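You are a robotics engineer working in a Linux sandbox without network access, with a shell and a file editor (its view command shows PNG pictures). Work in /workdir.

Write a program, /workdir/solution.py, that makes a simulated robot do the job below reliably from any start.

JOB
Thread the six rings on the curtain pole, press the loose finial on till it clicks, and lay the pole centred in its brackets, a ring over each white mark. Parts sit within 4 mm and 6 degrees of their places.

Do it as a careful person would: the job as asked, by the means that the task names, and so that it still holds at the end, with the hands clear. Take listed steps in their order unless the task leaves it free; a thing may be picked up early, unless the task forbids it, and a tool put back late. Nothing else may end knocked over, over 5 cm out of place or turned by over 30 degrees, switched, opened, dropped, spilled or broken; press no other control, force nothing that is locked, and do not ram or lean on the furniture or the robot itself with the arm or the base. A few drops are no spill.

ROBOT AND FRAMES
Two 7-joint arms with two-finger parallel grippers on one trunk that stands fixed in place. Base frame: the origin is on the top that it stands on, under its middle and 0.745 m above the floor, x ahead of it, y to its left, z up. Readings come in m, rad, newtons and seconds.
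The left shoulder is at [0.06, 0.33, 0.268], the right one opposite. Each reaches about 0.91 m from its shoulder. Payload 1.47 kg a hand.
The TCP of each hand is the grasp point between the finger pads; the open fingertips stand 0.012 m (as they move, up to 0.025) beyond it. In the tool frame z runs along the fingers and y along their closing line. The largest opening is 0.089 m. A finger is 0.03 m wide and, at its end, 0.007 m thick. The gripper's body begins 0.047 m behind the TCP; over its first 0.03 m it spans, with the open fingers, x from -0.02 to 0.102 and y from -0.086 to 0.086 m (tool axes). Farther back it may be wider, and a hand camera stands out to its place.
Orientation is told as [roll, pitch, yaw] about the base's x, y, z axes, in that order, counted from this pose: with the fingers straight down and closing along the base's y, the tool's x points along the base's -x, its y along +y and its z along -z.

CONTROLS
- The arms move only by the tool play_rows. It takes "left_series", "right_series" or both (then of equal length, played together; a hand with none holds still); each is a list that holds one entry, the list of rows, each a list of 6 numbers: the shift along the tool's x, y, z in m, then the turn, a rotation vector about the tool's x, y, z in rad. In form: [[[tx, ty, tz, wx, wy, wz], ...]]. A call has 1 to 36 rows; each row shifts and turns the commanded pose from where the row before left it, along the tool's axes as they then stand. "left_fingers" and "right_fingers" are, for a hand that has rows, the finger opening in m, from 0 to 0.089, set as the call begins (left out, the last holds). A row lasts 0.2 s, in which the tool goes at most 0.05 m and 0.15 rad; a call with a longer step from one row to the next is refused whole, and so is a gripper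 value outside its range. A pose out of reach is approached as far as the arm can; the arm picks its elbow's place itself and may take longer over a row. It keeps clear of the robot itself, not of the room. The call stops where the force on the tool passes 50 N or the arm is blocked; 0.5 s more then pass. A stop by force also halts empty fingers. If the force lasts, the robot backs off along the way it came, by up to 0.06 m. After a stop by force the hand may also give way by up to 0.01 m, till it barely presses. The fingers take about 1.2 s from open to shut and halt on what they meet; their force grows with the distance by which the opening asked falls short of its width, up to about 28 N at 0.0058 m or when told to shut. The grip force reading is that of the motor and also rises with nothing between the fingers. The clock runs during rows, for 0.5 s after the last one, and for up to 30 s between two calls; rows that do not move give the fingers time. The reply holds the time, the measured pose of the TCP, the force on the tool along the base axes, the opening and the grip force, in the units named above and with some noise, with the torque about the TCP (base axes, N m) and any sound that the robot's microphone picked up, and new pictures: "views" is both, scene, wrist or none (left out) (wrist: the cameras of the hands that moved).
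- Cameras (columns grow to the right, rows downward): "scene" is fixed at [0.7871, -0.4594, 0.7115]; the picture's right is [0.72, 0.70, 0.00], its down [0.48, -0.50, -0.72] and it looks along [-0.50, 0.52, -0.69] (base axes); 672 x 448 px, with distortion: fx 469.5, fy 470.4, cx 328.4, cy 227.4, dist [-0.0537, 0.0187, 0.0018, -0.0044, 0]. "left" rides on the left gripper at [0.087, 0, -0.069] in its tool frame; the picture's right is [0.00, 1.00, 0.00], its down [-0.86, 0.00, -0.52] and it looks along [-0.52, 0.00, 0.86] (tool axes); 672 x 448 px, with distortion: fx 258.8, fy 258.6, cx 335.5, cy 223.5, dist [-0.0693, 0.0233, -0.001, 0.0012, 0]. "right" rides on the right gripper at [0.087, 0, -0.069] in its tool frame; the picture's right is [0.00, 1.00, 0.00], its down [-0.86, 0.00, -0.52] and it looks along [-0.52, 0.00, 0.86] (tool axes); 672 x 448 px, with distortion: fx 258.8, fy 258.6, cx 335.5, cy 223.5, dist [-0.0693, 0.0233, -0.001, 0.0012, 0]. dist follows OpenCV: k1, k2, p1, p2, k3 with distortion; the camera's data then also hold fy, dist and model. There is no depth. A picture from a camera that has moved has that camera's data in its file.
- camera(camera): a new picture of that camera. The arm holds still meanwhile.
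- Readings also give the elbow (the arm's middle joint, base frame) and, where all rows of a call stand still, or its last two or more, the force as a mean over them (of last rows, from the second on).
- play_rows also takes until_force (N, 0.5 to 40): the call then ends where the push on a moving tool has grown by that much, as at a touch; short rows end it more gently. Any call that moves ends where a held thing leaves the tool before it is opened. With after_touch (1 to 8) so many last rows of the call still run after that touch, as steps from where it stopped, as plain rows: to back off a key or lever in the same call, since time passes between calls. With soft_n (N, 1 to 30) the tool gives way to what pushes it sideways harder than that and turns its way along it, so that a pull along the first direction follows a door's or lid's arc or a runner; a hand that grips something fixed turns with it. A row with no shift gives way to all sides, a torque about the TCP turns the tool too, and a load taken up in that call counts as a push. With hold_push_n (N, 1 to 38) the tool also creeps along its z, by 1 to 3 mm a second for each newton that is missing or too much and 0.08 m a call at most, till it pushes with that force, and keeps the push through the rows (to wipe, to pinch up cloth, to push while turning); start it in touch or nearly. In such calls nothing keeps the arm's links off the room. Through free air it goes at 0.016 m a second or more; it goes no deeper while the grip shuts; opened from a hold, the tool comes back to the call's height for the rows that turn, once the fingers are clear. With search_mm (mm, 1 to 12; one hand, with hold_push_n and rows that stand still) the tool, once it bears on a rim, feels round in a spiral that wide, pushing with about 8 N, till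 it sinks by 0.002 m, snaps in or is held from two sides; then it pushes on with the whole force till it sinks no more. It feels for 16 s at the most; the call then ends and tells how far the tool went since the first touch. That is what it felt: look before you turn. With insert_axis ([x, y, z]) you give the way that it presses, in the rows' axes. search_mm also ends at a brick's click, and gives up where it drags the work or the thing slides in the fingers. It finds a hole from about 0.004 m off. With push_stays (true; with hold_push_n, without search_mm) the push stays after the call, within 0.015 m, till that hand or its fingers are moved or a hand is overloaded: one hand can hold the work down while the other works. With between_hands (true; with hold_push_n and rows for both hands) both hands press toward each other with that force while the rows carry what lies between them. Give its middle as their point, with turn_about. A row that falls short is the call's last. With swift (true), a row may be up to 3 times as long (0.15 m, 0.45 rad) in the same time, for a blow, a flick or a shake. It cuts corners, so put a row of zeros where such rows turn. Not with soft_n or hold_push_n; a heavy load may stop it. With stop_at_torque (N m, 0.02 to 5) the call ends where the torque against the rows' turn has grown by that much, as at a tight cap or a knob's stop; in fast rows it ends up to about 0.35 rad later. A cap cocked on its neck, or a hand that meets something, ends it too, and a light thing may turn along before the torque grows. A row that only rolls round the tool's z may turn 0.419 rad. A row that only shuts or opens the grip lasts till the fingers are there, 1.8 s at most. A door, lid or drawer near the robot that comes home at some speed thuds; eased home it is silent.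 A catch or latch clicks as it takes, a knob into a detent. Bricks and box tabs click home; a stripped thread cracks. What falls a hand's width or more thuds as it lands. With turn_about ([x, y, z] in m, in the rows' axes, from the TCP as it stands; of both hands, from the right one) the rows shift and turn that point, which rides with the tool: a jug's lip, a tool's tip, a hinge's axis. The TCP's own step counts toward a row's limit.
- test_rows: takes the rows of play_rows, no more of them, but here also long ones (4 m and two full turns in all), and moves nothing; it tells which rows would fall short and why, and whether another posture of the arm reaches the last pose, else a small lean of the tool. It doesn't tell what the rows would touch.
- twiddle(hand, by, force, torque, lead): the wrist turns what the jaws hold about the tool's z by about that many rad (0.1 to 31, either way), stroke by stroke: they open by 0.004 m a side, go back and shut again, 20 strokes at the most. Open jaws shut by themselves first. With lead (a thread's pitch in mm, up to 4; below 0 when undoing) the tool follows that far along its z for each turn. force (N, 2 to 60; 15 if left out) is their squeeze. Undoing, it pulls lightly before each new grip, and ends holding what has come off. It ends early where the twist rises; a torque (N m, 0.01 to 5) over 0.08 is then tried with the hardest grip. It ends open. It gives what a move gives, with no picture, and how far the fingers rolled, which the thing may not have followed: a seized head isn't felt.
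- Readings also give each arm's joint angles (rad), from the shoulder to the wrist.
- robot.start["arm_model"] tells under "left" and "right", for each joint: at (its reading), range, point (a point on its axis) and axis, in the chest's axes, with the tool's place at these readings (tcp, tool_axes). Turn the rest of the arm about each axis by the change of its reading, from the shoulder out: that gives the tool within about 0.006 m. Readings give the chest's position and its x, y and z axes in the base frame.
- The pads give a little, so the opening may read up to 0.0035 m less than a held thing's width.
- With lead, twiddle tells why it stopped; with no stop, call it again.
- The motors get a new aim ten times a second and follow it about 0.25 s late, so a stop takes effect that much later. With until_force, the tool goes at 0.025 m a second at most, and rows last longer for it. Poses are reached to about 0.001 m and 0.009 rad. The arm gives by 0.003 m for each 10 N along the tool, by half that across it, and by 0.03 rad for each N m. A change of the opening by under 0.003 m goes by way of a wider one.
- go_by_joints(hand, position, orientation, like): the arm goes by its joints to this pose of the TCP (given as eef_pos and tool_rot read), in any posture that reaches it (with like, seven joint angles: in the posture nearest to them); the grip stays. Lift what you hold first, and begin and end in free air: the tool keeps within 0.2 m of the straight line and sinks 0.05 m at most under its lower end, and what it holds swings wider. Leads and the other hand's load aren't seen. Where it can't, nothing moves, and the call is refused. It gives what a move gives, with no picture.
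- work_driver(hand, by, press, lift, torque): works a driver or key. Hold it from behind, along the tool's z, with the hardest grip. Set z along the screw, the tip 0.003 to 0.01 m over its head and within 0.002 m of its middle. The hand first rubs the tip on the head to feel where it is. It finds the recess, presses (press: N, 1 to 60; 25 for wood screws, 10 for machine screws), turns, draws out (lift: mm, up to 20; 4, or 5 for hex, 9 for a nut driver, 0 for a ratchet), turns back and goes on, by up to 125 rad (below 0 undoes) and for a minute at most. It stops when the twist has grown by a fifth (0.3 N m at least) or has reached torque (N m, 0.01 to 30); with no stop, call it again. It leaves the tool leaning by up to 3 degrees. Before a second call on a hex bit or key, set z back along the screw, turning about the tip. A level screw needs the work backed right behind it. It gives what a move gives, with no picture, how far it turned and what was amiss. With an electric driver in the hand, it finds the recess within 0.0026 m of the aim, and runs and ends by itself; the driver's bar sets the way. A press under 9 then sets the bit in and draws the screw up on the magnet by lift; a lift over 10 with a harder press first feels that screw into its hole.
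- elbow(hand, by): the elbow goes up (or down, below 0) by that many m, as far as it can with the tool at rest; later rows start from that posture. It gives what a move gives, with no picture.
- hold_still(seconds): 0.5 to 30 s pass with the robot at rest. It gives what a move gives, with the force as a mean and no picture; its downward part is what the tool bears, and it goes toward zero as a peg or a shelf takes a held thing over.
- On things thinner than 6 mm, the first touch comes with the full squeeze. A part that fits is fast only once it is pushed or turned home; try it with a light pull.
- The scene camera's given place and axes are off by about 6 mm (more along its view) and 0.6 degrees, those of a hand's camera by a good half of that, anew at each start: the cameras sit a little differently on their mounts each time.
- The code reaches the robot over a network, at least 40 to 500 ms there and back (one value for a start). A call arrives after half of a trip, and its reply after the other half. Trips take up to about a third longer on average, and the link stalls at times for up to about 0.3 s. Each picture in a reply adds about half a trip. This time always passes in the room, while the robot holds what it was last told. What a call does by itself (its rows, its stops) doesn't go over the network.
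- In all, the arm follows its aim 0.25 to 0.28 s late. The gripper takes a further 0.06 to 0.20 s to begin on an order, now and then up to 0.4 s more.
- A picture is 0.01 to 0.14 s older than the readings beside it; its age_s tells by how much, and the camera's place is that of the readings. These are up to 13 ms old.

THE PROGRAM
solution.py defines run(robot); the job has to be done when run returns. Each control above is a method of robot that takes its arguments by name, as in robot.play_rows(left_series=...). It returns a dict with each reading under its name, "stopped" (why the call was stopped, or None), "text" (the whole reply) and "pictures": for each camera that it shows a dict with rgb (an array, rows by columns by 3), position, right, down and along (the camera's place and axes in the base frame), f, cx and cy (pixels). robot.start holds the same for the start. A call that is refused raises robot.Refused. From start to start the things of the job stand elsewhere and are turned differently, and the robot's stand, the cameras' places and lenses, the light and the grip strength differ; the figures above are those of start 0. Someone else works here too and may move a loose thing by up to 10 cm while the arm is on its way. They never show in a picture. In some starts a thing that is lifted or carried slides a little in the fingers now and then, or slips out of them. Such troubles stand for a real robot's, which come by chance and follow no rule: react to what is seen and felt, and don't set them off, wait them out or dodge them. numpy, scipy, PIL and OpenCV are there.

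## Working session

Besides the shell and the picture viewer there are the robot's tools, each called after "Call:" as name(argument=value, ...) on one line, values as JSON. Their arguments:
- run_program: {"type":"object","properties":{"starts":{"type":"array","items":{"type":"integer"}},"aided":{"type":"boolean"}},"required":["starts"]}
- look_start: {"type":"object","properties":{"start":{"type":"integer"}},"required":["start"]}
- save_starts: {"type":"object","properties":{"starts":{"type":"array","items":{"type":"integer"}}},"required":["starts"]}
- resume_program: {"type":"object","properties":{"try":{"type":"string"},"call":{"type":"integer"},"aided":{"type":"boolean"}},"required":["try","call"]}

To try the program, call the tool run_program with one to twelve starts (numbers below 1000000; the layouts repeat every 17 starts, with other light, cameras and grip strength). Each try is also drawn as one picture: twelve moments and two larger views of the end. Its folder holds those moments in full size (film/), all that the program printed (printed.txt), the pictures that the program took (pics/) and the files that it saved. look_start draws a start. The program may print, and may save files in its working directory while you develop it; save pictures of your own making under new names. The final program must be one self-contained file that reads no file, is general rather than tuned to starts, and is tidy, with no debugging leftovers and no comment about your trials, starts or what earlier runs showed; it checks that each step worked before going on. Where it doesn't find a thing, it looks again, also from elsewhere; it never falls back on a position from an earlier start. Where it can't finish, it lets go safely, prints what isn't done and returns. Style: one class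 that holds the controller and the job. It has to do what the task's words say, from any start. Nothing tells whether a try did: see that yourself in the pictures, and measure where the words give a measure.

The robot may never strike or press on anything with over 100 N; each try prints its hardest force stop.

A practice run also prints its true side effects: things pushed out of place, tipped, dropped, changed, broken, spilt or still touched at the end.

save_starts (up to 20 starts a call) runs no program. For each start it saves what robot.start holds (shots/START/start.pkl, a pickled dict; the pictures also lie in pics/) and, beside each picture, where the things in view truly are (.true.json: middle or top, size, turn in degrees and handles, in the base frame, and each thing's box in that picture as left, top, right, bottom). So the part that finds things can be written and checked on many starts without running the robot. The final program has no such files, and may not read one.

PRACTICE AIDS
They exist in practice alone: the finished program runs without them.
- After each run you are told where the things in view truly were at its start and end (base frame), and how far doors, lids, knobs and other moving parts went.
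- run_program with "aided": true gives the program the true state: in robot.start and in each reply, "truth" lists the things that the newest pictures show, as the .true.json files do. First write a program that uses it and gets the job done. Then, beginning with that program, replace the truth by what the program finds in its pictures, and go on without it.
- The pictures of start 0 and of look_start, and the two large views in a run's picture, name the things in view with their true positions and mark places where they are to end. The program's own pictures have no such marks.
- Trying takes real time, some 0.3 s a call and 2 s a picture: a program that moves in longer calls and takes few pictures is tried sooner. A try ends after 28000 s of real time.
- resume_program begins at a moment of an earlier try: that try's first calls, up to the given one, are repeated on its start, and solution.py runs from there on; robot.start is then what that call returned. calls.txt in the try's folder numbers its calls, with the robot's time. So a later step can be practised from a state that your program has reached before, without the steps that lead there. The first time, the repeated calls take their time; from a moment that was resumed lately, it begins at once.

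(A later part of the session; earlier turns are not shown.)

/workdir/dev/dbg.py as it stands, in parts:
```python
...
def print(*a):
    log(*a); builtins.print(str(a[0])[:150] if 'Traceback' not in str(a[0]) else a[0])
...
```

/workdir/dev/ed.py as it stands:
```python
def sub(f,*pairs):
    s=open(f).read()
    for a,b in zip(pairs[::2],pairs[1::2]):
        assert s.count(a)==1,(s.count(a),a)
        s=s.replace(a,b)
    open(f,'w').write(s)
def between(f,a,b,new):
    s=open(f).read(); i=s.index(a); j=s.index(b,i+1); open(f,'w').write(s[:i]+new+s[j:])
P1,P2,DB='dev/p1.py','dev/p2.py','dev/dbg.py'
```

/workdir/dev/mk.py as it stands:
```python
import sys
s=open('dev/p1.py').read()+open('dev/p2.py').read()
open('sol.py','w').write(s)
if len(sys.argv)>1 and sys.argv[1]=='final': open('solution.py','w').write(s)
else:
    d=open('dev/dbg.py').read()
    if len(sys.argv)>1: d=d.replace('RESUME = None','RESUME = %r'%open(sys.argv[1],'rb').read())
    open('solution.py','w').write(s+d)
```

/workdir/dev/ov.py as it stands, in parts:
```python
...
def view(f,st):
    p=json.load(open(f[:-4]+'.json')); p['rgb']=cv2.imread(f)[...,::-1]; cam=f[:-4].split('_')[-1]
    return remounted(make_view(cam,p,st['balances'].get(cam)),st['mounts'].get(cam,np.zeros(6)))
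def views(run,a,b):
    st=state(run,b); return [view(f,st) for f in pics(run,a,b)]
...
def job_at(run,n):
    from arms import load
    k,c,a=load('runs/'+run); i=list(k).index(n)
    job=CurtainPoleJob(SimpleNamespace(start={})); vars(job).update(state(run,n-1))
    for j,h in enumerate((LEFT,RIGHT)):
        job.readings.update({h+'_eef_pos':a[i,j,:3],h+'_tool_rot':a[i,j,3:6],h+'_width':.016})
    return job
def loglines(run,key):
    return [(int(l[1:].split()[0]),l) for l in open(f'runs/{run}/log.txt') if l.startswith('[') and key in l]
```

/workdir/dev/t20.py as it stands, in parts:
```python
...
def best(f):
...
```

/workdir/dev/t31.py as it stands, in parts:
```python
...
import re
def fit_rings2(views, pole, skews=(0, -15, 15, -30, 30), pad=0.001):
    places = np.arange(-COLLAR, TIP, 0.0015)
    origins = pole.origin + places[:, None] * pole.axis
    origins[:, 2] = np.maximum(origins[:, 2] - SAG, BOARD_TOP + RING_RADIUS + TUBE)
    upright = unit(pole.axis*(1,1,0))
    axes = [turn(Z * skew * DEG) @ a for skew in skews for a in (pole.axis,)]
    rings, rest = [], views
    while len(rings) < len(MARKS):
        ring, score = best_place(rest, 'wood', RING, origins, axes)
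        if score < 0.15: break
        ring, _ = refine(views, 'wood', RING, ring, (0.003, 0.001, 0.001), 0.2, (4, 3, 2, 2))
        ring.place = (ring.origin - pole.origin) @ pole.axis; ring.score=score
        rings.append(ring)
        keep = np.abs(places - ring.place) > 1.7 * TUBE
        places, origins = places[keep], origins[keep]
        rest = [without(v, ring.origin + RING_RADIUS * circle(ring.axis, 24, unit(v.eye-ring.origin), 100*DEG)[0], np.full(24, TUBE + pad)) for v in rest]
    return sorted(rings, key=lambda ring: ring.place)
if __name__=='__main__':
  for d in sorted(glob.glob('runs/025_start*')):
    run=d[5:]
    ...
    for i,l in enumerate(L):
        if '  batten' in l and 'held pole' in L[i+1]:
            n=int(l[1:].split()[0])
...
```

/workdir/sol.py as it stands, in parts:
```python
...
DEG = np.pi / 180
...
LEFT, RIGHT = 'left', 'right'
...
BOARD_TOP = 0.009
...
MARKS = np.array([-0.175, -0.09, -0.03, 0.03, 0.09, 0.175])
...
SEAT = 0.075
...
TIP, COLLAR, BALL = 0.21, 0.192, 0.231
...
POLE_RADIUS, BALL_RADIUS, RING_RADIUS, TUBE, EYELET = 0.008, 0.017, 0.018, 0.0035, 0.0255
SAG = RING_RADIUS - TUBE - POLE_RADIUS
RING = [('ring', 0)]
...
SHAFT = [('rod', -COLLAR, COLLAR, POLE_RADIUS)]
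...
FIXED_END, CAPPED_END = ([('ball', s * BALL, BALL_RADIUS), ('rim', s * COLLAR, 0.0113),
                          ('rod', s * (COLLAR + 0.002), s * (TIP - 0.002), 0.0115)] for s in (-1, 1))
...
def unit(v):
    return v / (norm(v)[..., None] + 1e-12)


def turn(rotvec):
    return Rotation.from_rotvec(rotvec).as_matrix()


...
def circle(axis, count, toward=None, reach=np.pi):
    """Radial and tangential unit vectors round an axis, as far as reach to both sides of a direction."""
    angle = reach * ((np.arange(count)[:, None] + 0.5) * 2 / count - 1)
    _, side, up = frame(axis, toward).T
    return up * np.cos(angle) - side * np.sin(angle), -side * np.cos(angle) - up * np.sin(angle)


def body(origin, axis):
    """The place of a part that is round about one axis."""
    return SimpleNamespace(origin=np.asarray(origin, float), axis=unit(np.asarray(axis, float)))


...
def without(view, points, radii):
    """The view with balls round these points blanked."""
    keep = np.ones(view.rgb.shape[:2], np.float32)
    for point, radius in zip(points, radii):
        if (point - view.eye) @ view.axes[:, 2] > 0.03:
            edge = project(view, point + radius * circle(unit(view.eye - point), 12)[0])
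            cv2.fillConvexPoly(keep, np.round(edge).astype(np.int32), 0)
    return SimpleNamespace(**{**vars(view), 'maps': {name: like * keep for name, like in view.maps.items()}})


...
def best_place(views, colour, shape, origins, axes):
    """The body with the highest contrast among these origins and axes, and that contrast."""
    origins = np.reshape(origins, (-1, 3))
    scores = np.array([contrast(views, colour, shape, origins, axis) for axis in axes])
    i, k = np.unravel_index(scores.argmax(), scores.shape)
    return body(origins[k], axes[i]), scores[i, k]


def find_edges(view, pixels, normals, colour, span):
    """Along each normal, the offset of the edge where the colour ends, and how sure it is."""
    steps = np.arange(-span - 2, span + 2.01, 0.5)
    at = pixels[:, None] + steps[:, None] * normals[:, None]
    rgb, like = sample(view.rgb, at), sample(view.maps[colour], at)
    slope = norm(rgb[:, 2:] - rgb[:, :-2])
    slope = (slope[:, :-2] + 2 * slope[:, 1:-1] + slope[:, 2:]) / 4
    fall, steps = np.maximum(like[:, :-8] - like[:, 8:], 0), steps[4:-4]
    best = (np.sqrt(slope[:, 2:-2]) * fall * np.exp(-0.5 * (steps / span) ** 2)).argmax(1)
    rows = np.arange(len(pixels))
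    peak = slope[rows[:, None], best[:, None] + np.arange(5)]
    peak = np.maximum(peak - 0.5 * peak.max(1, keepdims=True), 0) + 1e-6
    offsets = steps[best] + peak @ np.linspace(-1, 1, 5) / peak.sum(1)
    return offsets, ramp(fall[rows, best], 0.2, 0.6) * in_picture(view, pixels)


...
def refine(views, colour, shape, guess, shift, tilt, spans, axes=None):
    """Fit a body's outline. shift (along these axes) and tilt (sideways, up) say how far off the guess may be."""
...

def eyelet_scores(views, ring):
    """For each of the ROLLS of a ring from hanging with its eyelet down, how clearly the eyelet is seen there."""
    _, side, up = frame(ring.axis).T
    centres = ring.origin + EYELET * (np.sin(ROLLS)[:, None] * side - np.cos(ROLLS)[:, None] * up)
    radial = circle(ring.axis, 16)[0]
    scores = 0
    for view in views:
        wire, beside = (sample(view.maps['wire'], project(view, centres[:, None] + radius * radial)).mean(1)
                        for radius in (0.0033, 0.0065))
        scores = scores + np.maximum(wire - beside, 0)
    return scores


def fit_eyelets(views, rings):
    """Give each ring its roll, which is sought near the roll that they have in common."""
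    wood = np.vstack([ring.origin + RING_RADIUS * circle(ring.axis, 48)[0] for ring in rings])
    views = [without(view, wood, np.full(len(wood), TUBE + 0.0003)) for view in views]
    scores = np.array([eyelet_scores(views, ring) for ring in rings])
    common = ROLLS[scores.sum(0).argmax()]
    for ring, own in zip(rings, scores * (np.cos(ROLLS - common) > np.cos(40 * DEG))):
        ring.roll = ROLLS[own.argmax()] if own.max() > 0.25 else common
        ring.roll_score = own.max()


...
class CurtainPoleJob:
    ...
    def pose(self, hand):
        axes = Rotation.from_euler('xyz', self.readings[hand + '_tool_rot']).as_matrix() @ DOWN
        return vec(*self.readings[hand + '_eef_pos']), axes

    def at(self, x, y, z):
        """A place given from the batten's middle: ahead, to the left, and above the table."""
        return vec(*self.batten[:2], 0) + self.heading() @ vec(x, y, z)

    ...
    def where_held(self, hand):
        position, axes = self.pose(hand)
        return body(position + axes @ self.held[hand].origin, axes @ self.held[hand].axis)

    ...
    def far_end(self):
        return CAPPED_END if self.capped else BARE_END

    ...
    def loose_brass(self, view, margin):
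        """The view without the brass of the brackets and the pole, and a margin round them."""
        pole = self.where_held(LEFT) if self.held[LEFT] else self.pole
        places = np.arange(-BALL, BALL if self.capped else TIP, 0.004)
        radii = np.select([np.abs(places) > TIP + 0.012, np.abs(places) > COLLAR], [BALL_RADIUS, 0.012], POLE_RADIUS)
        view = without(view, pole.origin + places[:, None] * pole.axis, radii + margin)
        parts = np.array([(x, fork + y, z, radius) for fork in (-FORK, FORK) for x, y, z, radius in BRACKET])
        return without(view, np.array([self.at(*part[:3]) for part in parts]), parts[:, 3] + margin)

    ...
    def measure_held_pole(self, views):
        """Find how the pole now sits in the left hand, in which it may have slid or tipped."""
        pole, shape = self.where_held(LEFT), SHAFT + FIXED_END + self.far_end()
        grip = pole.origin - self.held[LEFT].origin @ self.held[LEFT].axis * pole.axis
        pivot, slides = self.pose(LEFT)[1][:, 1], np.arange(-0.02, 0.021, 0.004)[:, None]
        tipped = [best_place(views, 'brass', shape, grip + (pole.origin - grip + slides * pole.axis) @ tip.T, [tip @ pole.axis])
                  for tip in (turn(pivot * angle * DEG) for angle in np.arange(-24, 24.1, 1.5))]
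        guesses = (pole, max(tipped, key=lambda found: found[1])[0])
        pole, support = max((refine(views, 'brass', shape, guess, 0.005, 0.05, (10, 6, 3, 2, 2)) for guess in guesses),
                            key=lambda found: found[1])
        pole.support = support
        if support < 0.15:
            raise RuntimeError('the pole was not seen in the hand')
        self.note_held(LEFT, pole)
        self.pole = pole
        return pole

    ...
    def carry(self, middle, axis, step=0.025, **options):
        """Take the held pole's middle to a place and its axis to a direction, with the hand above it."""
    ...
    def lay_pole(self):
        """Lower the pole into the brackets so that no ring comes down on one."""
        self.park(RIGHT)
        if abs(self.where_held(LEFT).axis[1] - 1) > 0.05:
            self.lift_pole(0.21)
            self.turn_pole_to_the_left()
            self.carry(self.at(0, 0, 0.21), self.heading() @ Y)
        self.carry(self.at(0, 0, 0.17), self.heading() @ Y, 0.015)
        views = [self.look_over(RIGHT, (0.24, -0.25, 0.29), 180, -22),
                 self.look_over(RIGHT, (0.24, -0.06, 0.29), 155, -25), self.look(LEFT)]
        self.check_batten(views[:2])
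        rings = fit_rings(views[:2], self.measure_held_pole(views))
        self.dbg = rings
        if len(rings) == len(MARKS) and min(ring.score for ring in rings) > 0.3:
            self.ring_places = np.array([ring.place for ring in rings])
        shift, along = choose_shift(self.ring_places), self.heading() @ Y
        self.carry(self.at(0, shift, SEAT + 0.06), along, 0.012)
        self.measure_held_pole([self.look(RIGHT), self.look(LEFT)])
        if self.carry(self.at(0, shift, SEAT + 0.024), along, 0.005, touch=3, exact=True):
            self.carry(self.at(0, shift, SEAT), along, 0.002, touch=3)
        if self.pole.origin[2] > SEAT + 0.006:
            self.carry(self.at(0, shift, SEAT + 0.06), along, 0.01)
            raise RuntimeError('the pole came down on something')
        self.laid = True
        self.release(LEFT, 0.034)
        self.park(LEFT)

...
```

```bash
cd /workdir && ls runs/025_start28/pics | head -8; cat > dev/t32.py <<'EOF'
from ov import *
import re
def cands(self, views):
    pole, ends = self.where_held(LEFT), FIXED_END + self.far_end()
    grip = pole.origin - self.held[LEFT].origin @ self.held[LEFT].axis * pole.axis
    pivot, slides = self.pose(LEFT)[1][:, 1], np.arange(-0.02, 0.021, 0.002)[:, None]
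    tips=[turn(pivot * angle * DEG) for angle in np.arange(-24, 24.1, 1.5)]
    tipped = max((best_place(views, 'brass', SHAFT+ends, grip + tip @ (pole.origin - grip), [tip @ pole.axis]) for tip in tips),key=lambda f:f[1])[0]
    out=[]
    for g in (pole,tipped):
        out.append(refine(views, 'brass', SHAFT+ends, g, 0.005, 0.05, (10, 6, 3, 2, 2)))
    b=max(out,key=lambda f:f[1])[0]
    slid=best_place(views,'brass',ends,b.origin+slides*b.axis,[b.axis])[0]
    out.append(refine(views, 'brass', SHAFT+ends, slid, 0.005, 0.05, (6, 3, 2, 2)))
    return out
for d in sorted(glob.glob('runs/025_start*')):
    run=d[5:]
    L=open(d+'/log.txt').read().split('\n')
    for i,l in enumerate(L):
        if '  batten' in l and 'held pole' in L[i+1]:
            n=int(l[1:].split()[0])
            job=job_at(run,n); vs=views(run,n-12,n)[-3:]
            c=cands(job,vs); pole=job.measure_held_pole(vs)
            print(run,n,L[i+1][L[i+1].index('err'):][:22],'%.2f'%pole.support,' | '.join('%s %.2f'%((p.origin-pole.origin)*1e3,s) for p,s in c))
EOF
python3 dev/t32.py
```

```text
000_left.json
000_left.png
000_right.json
000_right.png
000_scene.json
000_scene.png
007_right.json
007_right.png
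025_start17 446 err [ 0.6 -0.1  1.2] t 0.61 [0. 0. 0.] 0.61 | [0. 0. 0.] 0.61 | [ 0. -0.  0.] 0.61
025_start17 519 err [0.6 0.2 0.7] tilt 0.58 [0. 0. 0.] 0.58 | [0. 0. 0.] 0.58 | [-0.  0.  0.] 0.58
025_start17 545 err [ 0.8 -0.1  0.8] t 0.59 [0. 0. 0.] 0.59 | [0. 0. 0.] 0.59 | [0. 0. 0.] 0.58
025_start20 209 err [-1.3 -0.1 -0.4] t 0.69 [-1. 16. -4.] 0.49 | [0. 0. 0.] 0.69 | [ 0.  0. -0.] 0.69
025_start20 280 err [-1.5  0.3 -0.5] t 0.63 [0. 0. 0.] 0.63 | [0. 0. 0.] 0.63 | [-0. -0. -0.] 0.63
025_start22 173 err [-0.1 -0.2  0.9] t 0.64 [0. 0. 0.] 0.64 | [-0. -0. -0.] 0.64 | [-0. -0. -0.] 0.64
025_start22 245 err [0.2 0.5 0.5] tilt 0.51 [0. 0. 0.] 0.51 | [-0.  0. -0.] 0.51 | [-0.  0.  0.] 0.51
025_start24 171 err [ 0.3 -0.5  0.9] t 0.67 [0. 0. 0.] 0.67 | [0. 0. 0.] 0.67 | [0. 0. 0.] 0.67
025_start24 248 err [0.6 0.6 1.2] tilt 0.60 [0. 0. 0.] 0.60 | [0. 0. 0.] 0.60 | [ 0. -0.  0.] 0.60
025_start25 156 err [-1.4 -1.2 -0.4] t 0.60 [0. 0. 0.] 0.60 | [0. 0. 0.] 0.60 | [0. 0. 0.] 0.60
025_start25 229 err [-1.9 -1.  -0.9] t 0.58 [0. 0. 0.] 0.58 | [0. 0. 0.] 0.58 | [-0.  0. -0.] 0.58
025_start26 163 err [-1.3 -0.7  0.2] t 0.61 [0. 0. 0.] 0.61 | [0. 0. 0.] 0.61 | [ 0.  0. -0.] 0.61
025_start26 234 err [-0.5  0.1  0.2] t 0.57 [0. 0. 0.] 0.57 | [-0. -0. -0.] 0.57 | [-0. -0. -0.] 0.57
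025_start27 156 err [-0.6 -1.   0.4] t 0.60 [0. 0. 0.] 0.60 | [0. 0. 0.] 0.60 | [0. 0. 0.] 0.60
025_start27 226 err [-0.9 -0.2 -0.3] t 0.58 [0. 0. 0.] 0.58 | [0. 0. 0.] 0.58 | [ 0. -0. -0.] 0.58
025_start28 156 err [ 0.2 16.2 -2.9] t 0.50 [0. 0. 0.] 0.50 | [ -0. -14.   3.] 0.65 | [ -0. -14.   3.] 0.65
025_start28 225 err [ 0.  -0.1  0.8] t 0.58 [0. 0. 0.] 0.58 | [-0. -0. -0.] 0.58 | [ 0. -0.  0.] 0.58
025_start29 157 err [-1.2 -0.9 -0.8] t 0.60 [0. 0. 0.] 0.60 | [0. 0. 0.] 0.60 | [ 0. -0.  0.] 0.60
025_start29 234 err [-0.7 -0.8  0.3] t 0.59 [0. 0. 0.] 0.59 | [0. 0. 0.] 0.59 | [-0. -0. -0.] 0.59
025_start30 225 err [ 0.9 -0.7  0.8] t 0.66 [0. 0. 0.] 0.66 | [0. 0. 0.] 0.66 | [-0.  0. -0.] 0.67
025_start30 295 err [ 0.2 -0.4  0.6] t 0.61 [0. 0. 0.] 0.61 | [-0. -0. -0.] 0.61 | [ 0. -0. -0.] 0.61
025_start31 171 err [-0.  -0.4 -0.3] t 0.69 [0. 0. 0.] 0.69 | [0. 0. 0.] 0.69 | [-0. -0. -0.] 0.69
025_start31 203 err [-0.5  0.1  0.2] t 0.66 [0. 0. 0.] 0.66 | [-0.  0. -0.] 0.66 | [-0. -0. -0.] 0.66
025_start31 275 err [-0.1  0.3  0.5] t 0.63 [0. 0. 0.] 0.63 | [0. 0. 0.] 0.63 | [-0. -0.  0.] 0.63
025_start33 159 err [-0.8  0.5  0.1] t 0.69 [-0. 12. -2.] 0.56 | [0. 0. 0.] 0.69 | [-0.  0. -0.] 0.69
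025_start33 186 err [-0.7 -0.3 -0.1] t 0.66 [0. 0. 0.] 0.66 | [-0. -0. -0.] 0.65 | [ 0. -0. -0.] 0.66
025_start33 255 err [-0.9  0.1  0.8] t 0.60 [0. 0. 0.] 0.60 | [0. 0. 0.] 0.60 | [ 0. -0.  0.] 0.60
```

```bash
cd /workdir && cat > dev/e31.py <<'EOF'
import sys; sys.path.insert(0,'dev')
from ed import *
between(P1,'def fit_rings','def eyelet_scores','''def fit_held_pole(views, guess, far_end, pivot):
    """The pole in a hand, in which it may have slid, or tipped about the pivot, and how much of it is seen there."""
    def refined(start, doubt):
        pole, support = refine(views, 'brass', SHAFT + ends, start, 0.005, 0.05, (10, 6, 3, 2, 2))
        return pole, support - doubt

    ends = FIXED_END + far_end
    tips = (turn(pivot.axis * angle * DEG) for angle in np.arange(-24, 24.1, 1.5))
    tipped, _ = best_of(best_place(views, 'brass', SHAFT + ends, pivot.origin + tip @ (guess.origin - pivot.origin),
                                   [tip @ guess.axis]) for tip in tips)
    pole, support = best_of([refined(guess, 0), refined(tipped, 0.01)])
    slides = np.arange(-0.03, 0.031, 0.002)[:, None] * pole.axis
    slid, _ = best_place(views, 'brass', ends, pole.origin + slides, [pole.axis])
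    return best_of([(pole, support), refined(slid, 0.04)])


def tube_of(ring, toward=None, reach=np.pi):
    """Points in a ring's wood."""
    return ring.origin + RING_RADIUS * circle(ring.axis, 48, toward, reach)[0]


def fit_rings(views, pole):
    """The rings on the pole, from its fixed finial to its tip. Each is sought in what the others leave unexplained."""
    places = np.arange(-COLLAR, TIP, 0.0015)
    origins = pole.origin + places[:, None] * pole.axis
    origins[:, 2] = np.maximum(origins[:, 2] - SAG, BOARD_TOP + RING_RADIUS + TUBE)
    axes = [turn(Z * skew * DEG) @ pole.axis for skew in (0, -15, 15, -30, 30)]
    rings, rest, free = [], views, np.ones(len(places), bool)
    for _ in MARKS:
        guess, score = best_place(rest, 'wood', RING, origins[free], axes)
        if score < 0.15:
            break
        ring, _ = refine(views, 'wood', RING, guess, (0.003, 0.001, 0.001), 0.2, (4, 3, 2, 2))
        ring.place, ring.score = (ring.origin - pole.origin) @ pole.axis, score
        rings.append(ring)
        free &= np.abs(places - ring.place) > 1.7 * TUBE
        rest = [without(view, tube_of(ring, unit(view.eye - ring.origin), 100 * DEG), TUBE + 0.001) for view in rest]
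    return sorted(rings, key=lambda ring: ring.place)


''')
sub(P1,
'''    for point, radius in zip(points, radii):''','''    for point, radius in zip(points, np.broadcast_to(radii, len(points))):''',
'''    wood = np.vstack([ring.origin + RING_RADIUS * circle(ring.axis, 48)[0] for ring in rings])
    views = [without(view, wood, np.full(len(wood), TUBE + 0.0003)) for view in views]
''','''    views = [without(view, np.vstack([tube_of(ring) for ring in rings]), TUBE + 0.0003) for view in views]
''',
'''def find_edges(''','''def best_of(finds):
    """Of several pairs of a thing and its score, the best."""
    return max(finds, key=lambda find: find[1])


def find_edges(''')
between(P2,"        pole, shape = self.where_held(LEFT), SHAFT","        pole.support = support\n        if support < 0.15",'''        pole = self.where_held(LEFT)
        grip = pole.origin - self.held[LEFT].origin @ self.held[LEFT].axis * pole.axis
        pole, support = fit_held_pole(views, pole, self.far_end(), body(grip, self.pose(LEFT)[1][:, 1]))
''')
sub(P2,'''            self.carry(self.at(0, shift, SEAT), along, 0.002, touch=3)''','''            self.carry(self.at(0, shift, SEAT), along, 0.002, touch=6)''')
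EOF
python3 dev/e31.py && python3 dev/mk.py && python3 dev/t31.py 2>&1 | grep -A2 -E "start28|start20|Error|error" | head -20
```

```text
025_start20 209 tilt -13 prior [-32.  10.  52.  94. 136. 178.]
     old [-31.  11.  52.  95. 138. 189.] [53, 70, 71, 87, 74, 44]
     new [-31.  11.  52.  95. 138. 189.] [53, 70, 71, 87, 74, 44]
025_start20 280 tilt 0 prior [-169.    9.   51.   94.  137.  188.]
     old [-169.   10.   53.   96.  138.  192.] [82, 71, 73, 79, 63, 55]
     new [-169.   10.   53.   96.  138.  192.] [82, 71, 73, 79, 63, 55]
--
025_start28 156 tilt -11 prior [-35.   7.  49.  91. 133. 175.]
     old [-33.  10.  52.  95. 137. 179.] [49, 58, 78, 84, 55, 62]
     new [-33.  10.  52.  95. 137. 179.] [49, 58, 78, 84, 55, 62]
025_start28 225 tilt 0 prior [-170.    8.   49.   92.  135.  179.]
     old [-170.    8.   50.   92.  134.  176.] [82, 64, 67, 74, 56, 58]
     new [-170.    8.   50.   92.  134.  176.] [82, 64, 67, 74, 56, 58]
```

Call:
run_program(starts=[34,35,36,37,38,39,40,41,42,43,44,45], aided=true)

```text
start 34: the program ran to its end; ended at 618 s after 440 calls; force stops 0; side effects: none; picture: runs/027_start34/film.png
truly, at the start (base frame, m): curtain pole middle [0.431, -0.109, 0.037], turned 180.0 degrees; curtain ring middle [0.45, 0.24, 0.034], turned 0.0 degrees; curtain ring middle [0.408, 0.24, 0.034], turned 0.0 degrees; curtain ring middle [0.366, 0.24, 0.034], turned 0.0 degrees; curtain ring middle [0.324, 0.24, 0.034], turned 0.0 degrees; curtain ring middle [0.282, 0.24, 0.034], turned 0.0 degrees; curtain ring middle [0.24, 0.24, 0.034], turned 0.0 degrees; loose finial middle [0.21, -0.149, 0.037], turned 146.0 degrees; blue work board middle [0.345, -0.09, 0.018], turned 90.0 degrees; curtain batten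 middle [0.295, -0.09, 0.049], turned 90.0 degrees
truly, at the end (base frame, m): curtain pole middle [0.296, -0.107, 0.075], turned -180.0 degrees; curtain ring middle [0.295, -0.265, 0.064], turned -91.0 degrees; curtain ring middle [0.295, -0.182, 0.064], turned -90.0 degrees; curtain ring middle [0.295, -0.121, 0.064], turned -91.0 degrees; curtain ring middle [0.296, -0.061, 0.064], turned -90.0 degrees; curtain ring middle [0.295, 0.0, 0.064], turned -90.0 degrees; curtain ring middle [0.295, 0.083, 0.064], turned -90.0 degrees; loose finial middle [0.296, 0.132, 0.075], turned 0.0 degrees
Done: the pole lies centred in its brackets, with a ring over each mark.

start 35: the program ran to its end; ended at 1206 s after 704 calls; force stops 0; side effects: none; picture: runs/027_start35/film.png
truly, at the start (base frame, m): curtain pole middle [0.531, -0.109, 0.037], turned 180.0 degrees; curtain ring middle [0.55, 0.24, 0.034], turned 0.0 degrees; curtain ring middle [0.508, 0.24, 0.034], turned 0.0 degrees; curtain ring middle [0.466, 0.24, 0.034], turned 0.0 degrees; curtain ring middle [0.424, 0.24, 0.034], turned 0.0 degrees; curtain ring middle [0.382, 0.24, 0.034], turned 0.0 degrees; curtain ring middle [0.34, 0.24, 0.034], turned 0.0 degrees; loose finial middle [0.463, -0.183, 0.037], turned -146.0 degrees; curtain batten middle [0.395, -0.09, 0.049], turned 90.0 degrees; blue work board middle [0.445, -0.09, 0.018], turned 90.0 degrees
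truly, at the end (base frame, m): curtain pole middle [0.393, -0.11, 0.075], turned 180.0 degrees; curtain ring middle [0.392, -0.264, 0.064], turned -91.0 degrees; curtain ring middle [0.391, -0.179, 0.064], turned -90.0 degrees; curtain ring middle [0.393, -0.119, 0.064], turned -90.0 degrees; curtain ring middle [0.392, -0.06, 0.064], turned -90.0 degrees; curtain ring middle [0.392, -0.001, 0.064], turned -90.0 degrees; curtain ring middle [0.394, 0.085, 0.064], turned -90.0 degrees; loose finial middle [0.393, 0.129, 0.075], turned -3.0 degrees
Setback: the left hand lost what it held.
Setback: the right hand lost what it held.
Setback: the finial did not click.
Done: the pole lies centred in its brackets, with a ring over each mark.

start 36: the program ran to its end; ended at 724 s after 504 calls; force stops 0; side effects: none; picture: runs/027_start36/film.png
truly, at the start (base frame, m): curtain pole middle [0.531, -0.159, 0.037], turned 180.0 degrees; curtain ring middle [0.55, 0.19, 0.034], turned 0.0 degrees; curtain ring middle [0.508, 0.19, 0.034], turned 0.0 degrees; curtain ring middle [0.466, 0.19, 0.034], turned 0.0 degrees; curtain ring middle [0.424, 0.19, 0.034], turned 0.0 degrees; curtain ring middle [0.382, 0.19, 0.034], turned 0.0 degrees; curtain ring middle [0.34, 0.19, 0.034], turned 0.0 degrees; loose finial middle [0.351, -0.498, 0.037], turned 25.0 degrees; curtain batten middle [0.395, -0.14, 0.049], turned 90.0 degrees; blue work board middle [0.445, -0.14, 0.018], turned 90.0 degrees
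truly, at the end (base frame, m): curtain pole middle [0.394, -0.158, 0.075], turned 180.0 degrees; curtain ring middle [0.394, -0.315, 0.064], turned -90.0 degrees; curtain ring middle [0.393, -0.23, 0.064], turned -90.0 degrees; curtain ring middle [0.393, -0.17, 0.064], turned -91.0 degrees; curtain ring middle [0.393, -0.11, 0.064], turned -90.0 degrees; curtain ring middle [0.394, -0.05, 0.064], turned -90.0 degrees; curtain ring middle [0.394, 0.036, 0.064], turned -90.0 degrees; loose finial middle [0.396, 0.081, 0.075], turned 0.0 degrees
Done: the pole lies centred in its brackets, with a ring over each mark.

start 37: the program ran to its end; ended at 614 s after 426 calls; force stops 0; side effects: none; picture: runs/027_start37/film.png
truly, at the start (base frame, m): curtain pole middle [0.481, -0.159, 0.037], turned 180.0 degrees; curtain ring middle [0.5, 0.19, 0.034], turned 0.0 degrees; curtain ring middle [0.458, 0.19, 0.034], turned 0.0 degrees; curtain ring middle [0.416, 0.19, 0.034], turned 0.0 degrees; curtain ring middle [0.374, 0.19, 0.034], turned 0.0 degrees; curtain ring middle [0.332, 0.19, 0.034], turned 0.0 degrees; curtain ring middle [0.29, 0.19, 0.034], turned 0.0 degrees; loose finial middle [0.284, -0.431, 0.037], turned -26.0 degrees; curtain batten middle [0.345, -0.14, 0.049], turned 90.0 degrees; blue work board middle [0.395, -0.14, 0.018], turned 90.0 degrees
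truly, at the end (base frame, m): curtain pole middle [0.345, -0.159, 0.075], turned 0.0 degrees; curtain ring middle [0.345, -0.314, 0.064], turned -92.0 degrees; curtain ring middle [0.346, -0.23, 0.064], turned -89.0 degrees; curtain ring middle [0.344, -0.17, 0.064], turned -90.0 degrees; curtain ring middle [0.346, -0.11, 0.064], turned -91.0 degrees; curtain ring middle [0.344, -0.05, 0.064], turned -90.0 degrees; curtain ring middle [0.345, 0.035, 0.064], turned -91.0 degrees; loose finial middle [0.346, 0.08, 0.075], turned 180.0 degrees
Done: the pole lies centred in its brackets, with a ring over each mark.

start 38: the program ran to its end; ended at 773 s after 471 calls; force stops 0; side effects: none; picture: runs/027_start38/film.png
truly, at the start (base frame, m): curtain pole middle [0.531, -0.109, 0.037], turned 180.0 degrees; curtain ring middle [0.55, 0.24, 0.034], turned 0.0 degrees; curtain ring middle [0.508, 0.24, 0.034], turned 0.0 degrees; curtain ring middle [0.466, 0.24, 0.034], turned 0.0 degrees; curtain ring middle [0.424, 0.24, 0.034], turned 0.0 degrees; curtain ring middle [0.382, 0.24, 0.034], turned 0.0 degrees; curtain ring middle [0.34, 0.24, 0.034], turned 0.0 degrees; loose finial middle [0.48, -0.377, 0.037], turned 145.0 degrees; curtain batten middle [0.395, -0.09, 0.049], turned 90.0 degrees; blue work board middle [0.445, -0.09, 0.018], turned 90.0 degrees
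truly, at the end (base frame, m): curtain pole middle [0.396, -0.107, 0.075], turned 0.0 degrees; curtain ring middle [0.397, -0.265, 0.064], turned -91.0 degrees; curtain ring middle [0.397, -0.181, 0.064], turned -90.0 degrees; curtain ring middle [0.397, -0.12, 0.064], turned -90.0 degrees; curtain ring middle [0.397, -0.061, 0.064], turned -91.0 degrees; curtain ring middle [0.395, 0.0, 0.064], turned -92.0 degrees; curtain ring middle [0.394, 0.084, 0.064], turned -90.0 degrees; loose finial middle [0.396, 0.131, 0.075], turned -180.0 degrees
Setback: the right hand lost what it held.
Done: the pole lies centred in its brackets, with a ring over each mark.

start 39: the program ran to its end; ended at 680 s after 410 calls; force stops 0; side effects: none; picture: runs/027_start39/film.png
truly, at the start (base frame, m): curtain pole middle [0.531, -0.159, 0.037], turned 180.0 degrees; curtain ring middle [0.55, 0.19, 0.034], turned 0.0 degrees; curtain ring middle [0.508, 0.19, 0.034], turned 0.0 degrees; curtain ring middle [0.466, 0.19, 0.034], turned 0.0 degrees; curtain ring middle [0.424, 0.19, 0.034], turned 0.0 degrees; curtain ring middle [0.382, 0.19, 0.034], turned 0.0 degrees; curtain ring middle [0.34, 0.19, 0.034], turned 0.0 degrees; loose finial middle [0.534, -0.444, 0.037], turned -83.0 degrees; curtain batten middle [0.395, -0.14, 0.049], turned 90.0 degrees; blue work board middle [0.445, -0.14, 0.018], turned 90.0 degrees
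truly, at the end (base frame, m): curtain pole middle [0.396, -0.16, 0.075], turned -180.0 degrees; curtain ring middle [0.396, -0.314, 0.064], turned -91.0 degrees; curtain ring middle [0.395, -0.23, 0.064], turned -90.0 degrees; curtain ring middle [0.395, -0.17, 0.064], turned -89.0 degrees; curtain ring middle [0.395, -0.111, 0.064], turned -90.0 degrees; curtain ring middle [0.396, -0.05, 0.064], turned -89.0 degrees; curtain ring middle [0.394, 0.033, 0.064], turned -89.0 degrees; loose finial middle [0.396, 0.079, 0.075], turned -180.0 degrees
Done: the pole lies centred in its brackets, with a ring over each mark.

start 40: the program ran to its end; ended at 1519 s after 1022 calls; force stops 0; side effects: none; picture: runs/027_start40/film.png
truly, at the start (base frame, m): curtain pole middle [0.531, -0.109, 0.037], turned 180.0 degrees; curtain ring middle [0.55, 0.24, 0.034], turned 0.0 degrees; curtain ring middle [0.508, 0.24, 0.034], turned 0.0 degrees; curtain ring middle [0.466, 0.24, 0.034], turned 0.0 degrees; curtain ring middle [0.424, 0.24, 0.034], turned 0.0 degrees; curtain ring middle [0.382, 0.24, 0.034], turned 0.0 degrees; curtain ring middle [0.34, 0.24, 0.034], turned 0.0 degrees; loose finial middle [0.355, -0.538, 0.028], turned -49.0 degrees; curtain batten middle [0.395, -0.09, 0.049], turned 90.0 degrees; blue work board middle [0.445, -0.09, 0.018], turned 90.0 degrees
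truly, at the end (base frame, m): curtain pole middle [0.395, -0.11, 0.075], turned -180.0 degrees; curtain ring middle [0.395, -0.265, 0.064], turned -91.0 degrees; curtain ring middle [0.394, -0.181, 0.064], turned -90.0 degrees; curtain ring middle [0.393, -0.12, 0.064], turned -90.0 degrees; curtain ring middle [0.394, -0.06, 0.064], turned -91.0 degrees; curtain ring middle [0.393, 0.0, 0.064], turned -91.0 degrees; curtain ring middle [0.396, 0.083, 0.064], turned -90.0 degrees; loose finial middle [0.394, 0.129, 0.075], turned -180.0 degrees; curtain batten middle [0.395, -0.09, 0.049], turned 90.0 degrees; blue work board middle [0.445, -0.09, 0.018], turned 90.0 degrees
Setback: the pole came down on something.
Setback: the pole came down on something.
Setback: the pole came down on something.
Setback: the pole came down on something.
Setback: the pole came down on something.
Not done: centring the pole and its rings.

start 41: the program ran to its end; ended at 801 s after 455 calls; force stops 0; side effects: none; picture: runs/027_start41/film.png
truly, at the start (base frame, m): curtain pole middle [0.481, -0.109, 0.037], turned 180.0 degrees; curtain ring middle [0.5, 0.24, 0.034], turned 0.0 degrees; curtain ring middle [0.458, 0.24, 0.034], turned 0.0 degrees; curtain ring middle [0.416, 0.24, 0.034], turned 0.0 degrees; curtain ring middle [0.374, 0.24, 0.034], turned 0.0 degrees; curtain ring middle [0.332, 0.24, 0.034], turned 0.0 degrees; curtain ring middle [0.29, 0.24, 0.034], turned 0.0 degrees; loose finial middle [0.392, -0.375, 0.037], turned -173.0 degrees; blue work board middle [0.395, -0.09, 0.018], turned 90.0 degrees; curtain batten middle [0.345, -0.09, 0.049], turned 90.0 degrees
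truly, at the end (base frame, m): curtain pole middle [0.344, -0.108, 0.075], turned 0.0 degrees; curtain ring middle [0.344, -0.265, 0.064], turned -90.0 degrees; curtain ring middle [0.343, -0.181, 0.064], turned -90.0 degrees; curtain ring middle [0.345, -0.12, 0.064], turned -90.0 degrees; curtain ring middle [0.345, -0.06, 0.064], turned -90.0 degrees; curtain ring middle [0.343, 0.0, 0.064], turned -90.0 degrees; curtain ring middle [0.341, 0.086, 0.064], turned -89.0 degrees; loose finial middle [0.345, 0.13, 0.075], turned 0.0 degrees
Done: the pole lies centred in its brackets, with a ring over each mark.

start 42: the program ran to its end; ended at 913 s after 558 calls; force stops 0; side effects: none; picture: runs/027_start42/film.png
truly, at the start (base frame, m): curtain pole middle [0.531, -0.159, 0.037], turned 180.0 degrees; curtain ring middle [0.55, 0.19, 0.034], turned 0.0 degrees; curtain ring middle [0.508, 0.19, 0.034], turned 0.0 degrees; curtain ring middle [0.466, 0.19, 0.034], turned 0.0 degrees; curtain ring middle [0.424, 0.19, 0.034], turned 0.0 degrees; curtain ring middle [0.382, 0.19, 0.034], turned 0.0 degrees; curtain ring middle [0.34, 0.19, 0.034], turned 0.0 degrees; loose finial middle [0.315, -0.216, 0.037], turned 178.0 degrees; curtain batten middle [0.395, -0.14, 0.049], turned 90.0 degrees; blue work board middle [0.445, -0.14, 0.018], turned 90.0 degrees
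truly, at the end (base frame, m): curtain pole middle [0.394, -0.159, 0.075], turned -180.0 degrees; curtain ring middle [0.393, -0.314, 0.064], turned -90.0 degrees; curtain ring middle [0.394, -0.231, 0.064], turned -90.0 degrees; curtain ring middle [0.393, -0.17, 0.064], turned -92.0 degrees; curtain ring middle [0.394, -0.109, 0.064], turned -91.0 degrees; curtain ring middle [0.393, -0.049, 0.064], turned -89.0 degrees; curtain ring middle [0.393, 0.034, 0.064], turned -90.0 degrees; loose finial middle [0.394, 0.08, 0.075], turned 0.0 degrees
Setback: the right hand lost what it held.
Done: the pole lies centred in its brackets, with a ring over each mark.

start 43: the program ran to its end; ended at 681 s after 437 calls; force stops 0; side effects: none; picture: runs/027_start43/film.png
truly, at the start (base frame, m): curtain pole middle [0.481, -0.209, 0.037], turned 180.0 degrees; curtain ring middle [0.5, 0.14, 0.034], turned 0.0 degrees; curtain ring middle [0.458, 0.14, 0.034], turned 0.0 degrees; curtain ring middle [0.416, 0.14, 0.034], turned 0.0 degrees; curtain ring middle [0.374, 0.14, 0.034], turned 0.0 degrees; curtain ring middle [0.332, 0.14, 0.034], turned 0.0 degrees; curtain ring middle [0.29, 0.14, 0.034], turned 0.0 degrees; loose finial middle [0.451, -0.478, 0.037], turned 176.0 degrees; curtain batten middle [0.345, -0.19, 0.049], turned 90.0 degrees; blue work board middle [0.395, -0.19, 0.018], turned 90.0 degrees
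truly, at the end (base frame, m): curtain pole middle [0.345, -0.209, 0.075], turned 180.0 degrees; curtain ring middle [0.344, -0.365, 0.064], turned -92.0 degrees; curtain ring middle [0.345, -0.28, 0.064], turned -90.0 degrees; curtain ring middle [0.345, -0.22, 0.064], turned -90.0 degrees; curtain ring middle [0.344, -0.161, 0.064], turned -90.0 degrees; curtain ring middle [0.344, -0.101, 0.064], turned -90.0 degrees; curtain ring middle [0.344, -0.014, 0.064], turned -90.0 degrees; loose finial middle [0.346, 0.03, 0.075], turned 180.0 degrees
Done: the pole lies centred in its brackets, with a ring over each mark.

start 44: the program ran to its end; ended at 596 s after 417 calls; force stops 0; side effects: none; picture: runs/027_start44/film.png
truly, at the start (base frame, m): curtain pole middle [0.481, -0.159, 0.037], turned 180.0 degrees; curtain ring middle [0.5, 0.19, 0.034], turned 0.0 degrees; curtain ring middle [0.458, 0.19, 0.034], turned 0.0 degrees; curtain ring middle [0.416, 0.19, 0.034], turned 0.0 degrees; curtain ring middle [0.374, 0.19, 0.034], turned 0.0 degrees; curtain ring middle [0.332, 0.19, 0.034], turned 0.0 degrees; curtain ring middle [0.29, 0.19, 0.034], turned 0.0 degrees; loose finial middle [0.401, -0.561, 0.015], turned 13.0 degrees; curtain batten middle [0.345, -0.14, 0.049], turned 90.0 degrees; blue work board middle [0.395, -0.14, 0.018], turned 90.0 degrees
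truly, at the end (base frame, m): curtain pole middle [0.346, -0.159, 0.075], turned -180.0 degrees; curtain ring middle [0.346, -0.314, 0.064], turned -90.0 degrees; curtain ring middle [0.347, -0.229, 0.064], turned -89.0 degrees; curtain ring middle [0.346, -0.169, 0.064], turned -91.0 degrees; curtain ring middle [0.347, -0.109, 0.064], turned -90.0 degrees; curtain ring middle [0.346, -0.05, 0.064], turned -88.0 degrees; curtain ring middle [0.347, 0.036, 0.064], turned -90.0 degrees; loose finial middle [0.345, 0.08, 0.075], turned -180.0 degrees
Done: the pole lies centred in its brackets, with a ring over each mark.

start 45: the program ran to its end; ended at 860 s after 461 calls; force stops 0; side effects: none; picture: runs/027_start45/film.png
truly, at the start (base frame, m): curtain pole middle [0.481, -0.209, 0.037], turned 180.0 degrees; curtain ring middle [0.5, 0.14, 0.034], turned 0.0 degrees; curtain ring middle [0.458, 0.14, 0.034], turned 0.0 degrees; curtain ring middle [0.416, 0.14, 0.034], turned 0.0 degrees; curtain ring middle [0.374, 0.14, 0.034], turned 0.0 degrees; curtain ring middle [0.332, 0.14, 0.034], turned 0.0 degrees; curtain ring middle [0.29, 0.14, 0.034], turned 0.0 degrees; loose finial middle [0.416, -0.378, 0.037], turned -31.0 degrees; curtain batten middle [0.345, -0.19, 0.049], turned 90.0 degrees; blue work board middle [0.395, -0.19, 0.018], turned 90.0 degrees
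truly, at the end (base frame, m): curtain pole middle [0.345, -0.207, 0.075], turned 0.0 degrees; curtain ring middle [0.343, -0.364, 0.064], turned -90.0 degrees; curtain ring middle [0.346, -0.28, 0.064], turned -91.0 degrees; curtain ring middle [0.345, -0.22, 0.064], turned -90.0 degrees; curtain ring middle [0.346, -0.159, 0.064], turned -90.0 degrees; curtain ring middle [0.347, -0.1, 0.064], turned -89.0 degrees; curtain ring middle [0.346, -0.015, 0.064], turned -89.0 degrees; loose finial middle [0.346, 0.031, 0.075], turned 180.0 degrees
Done: the pole lies centred in its brackets, with a ring over each mark.
```

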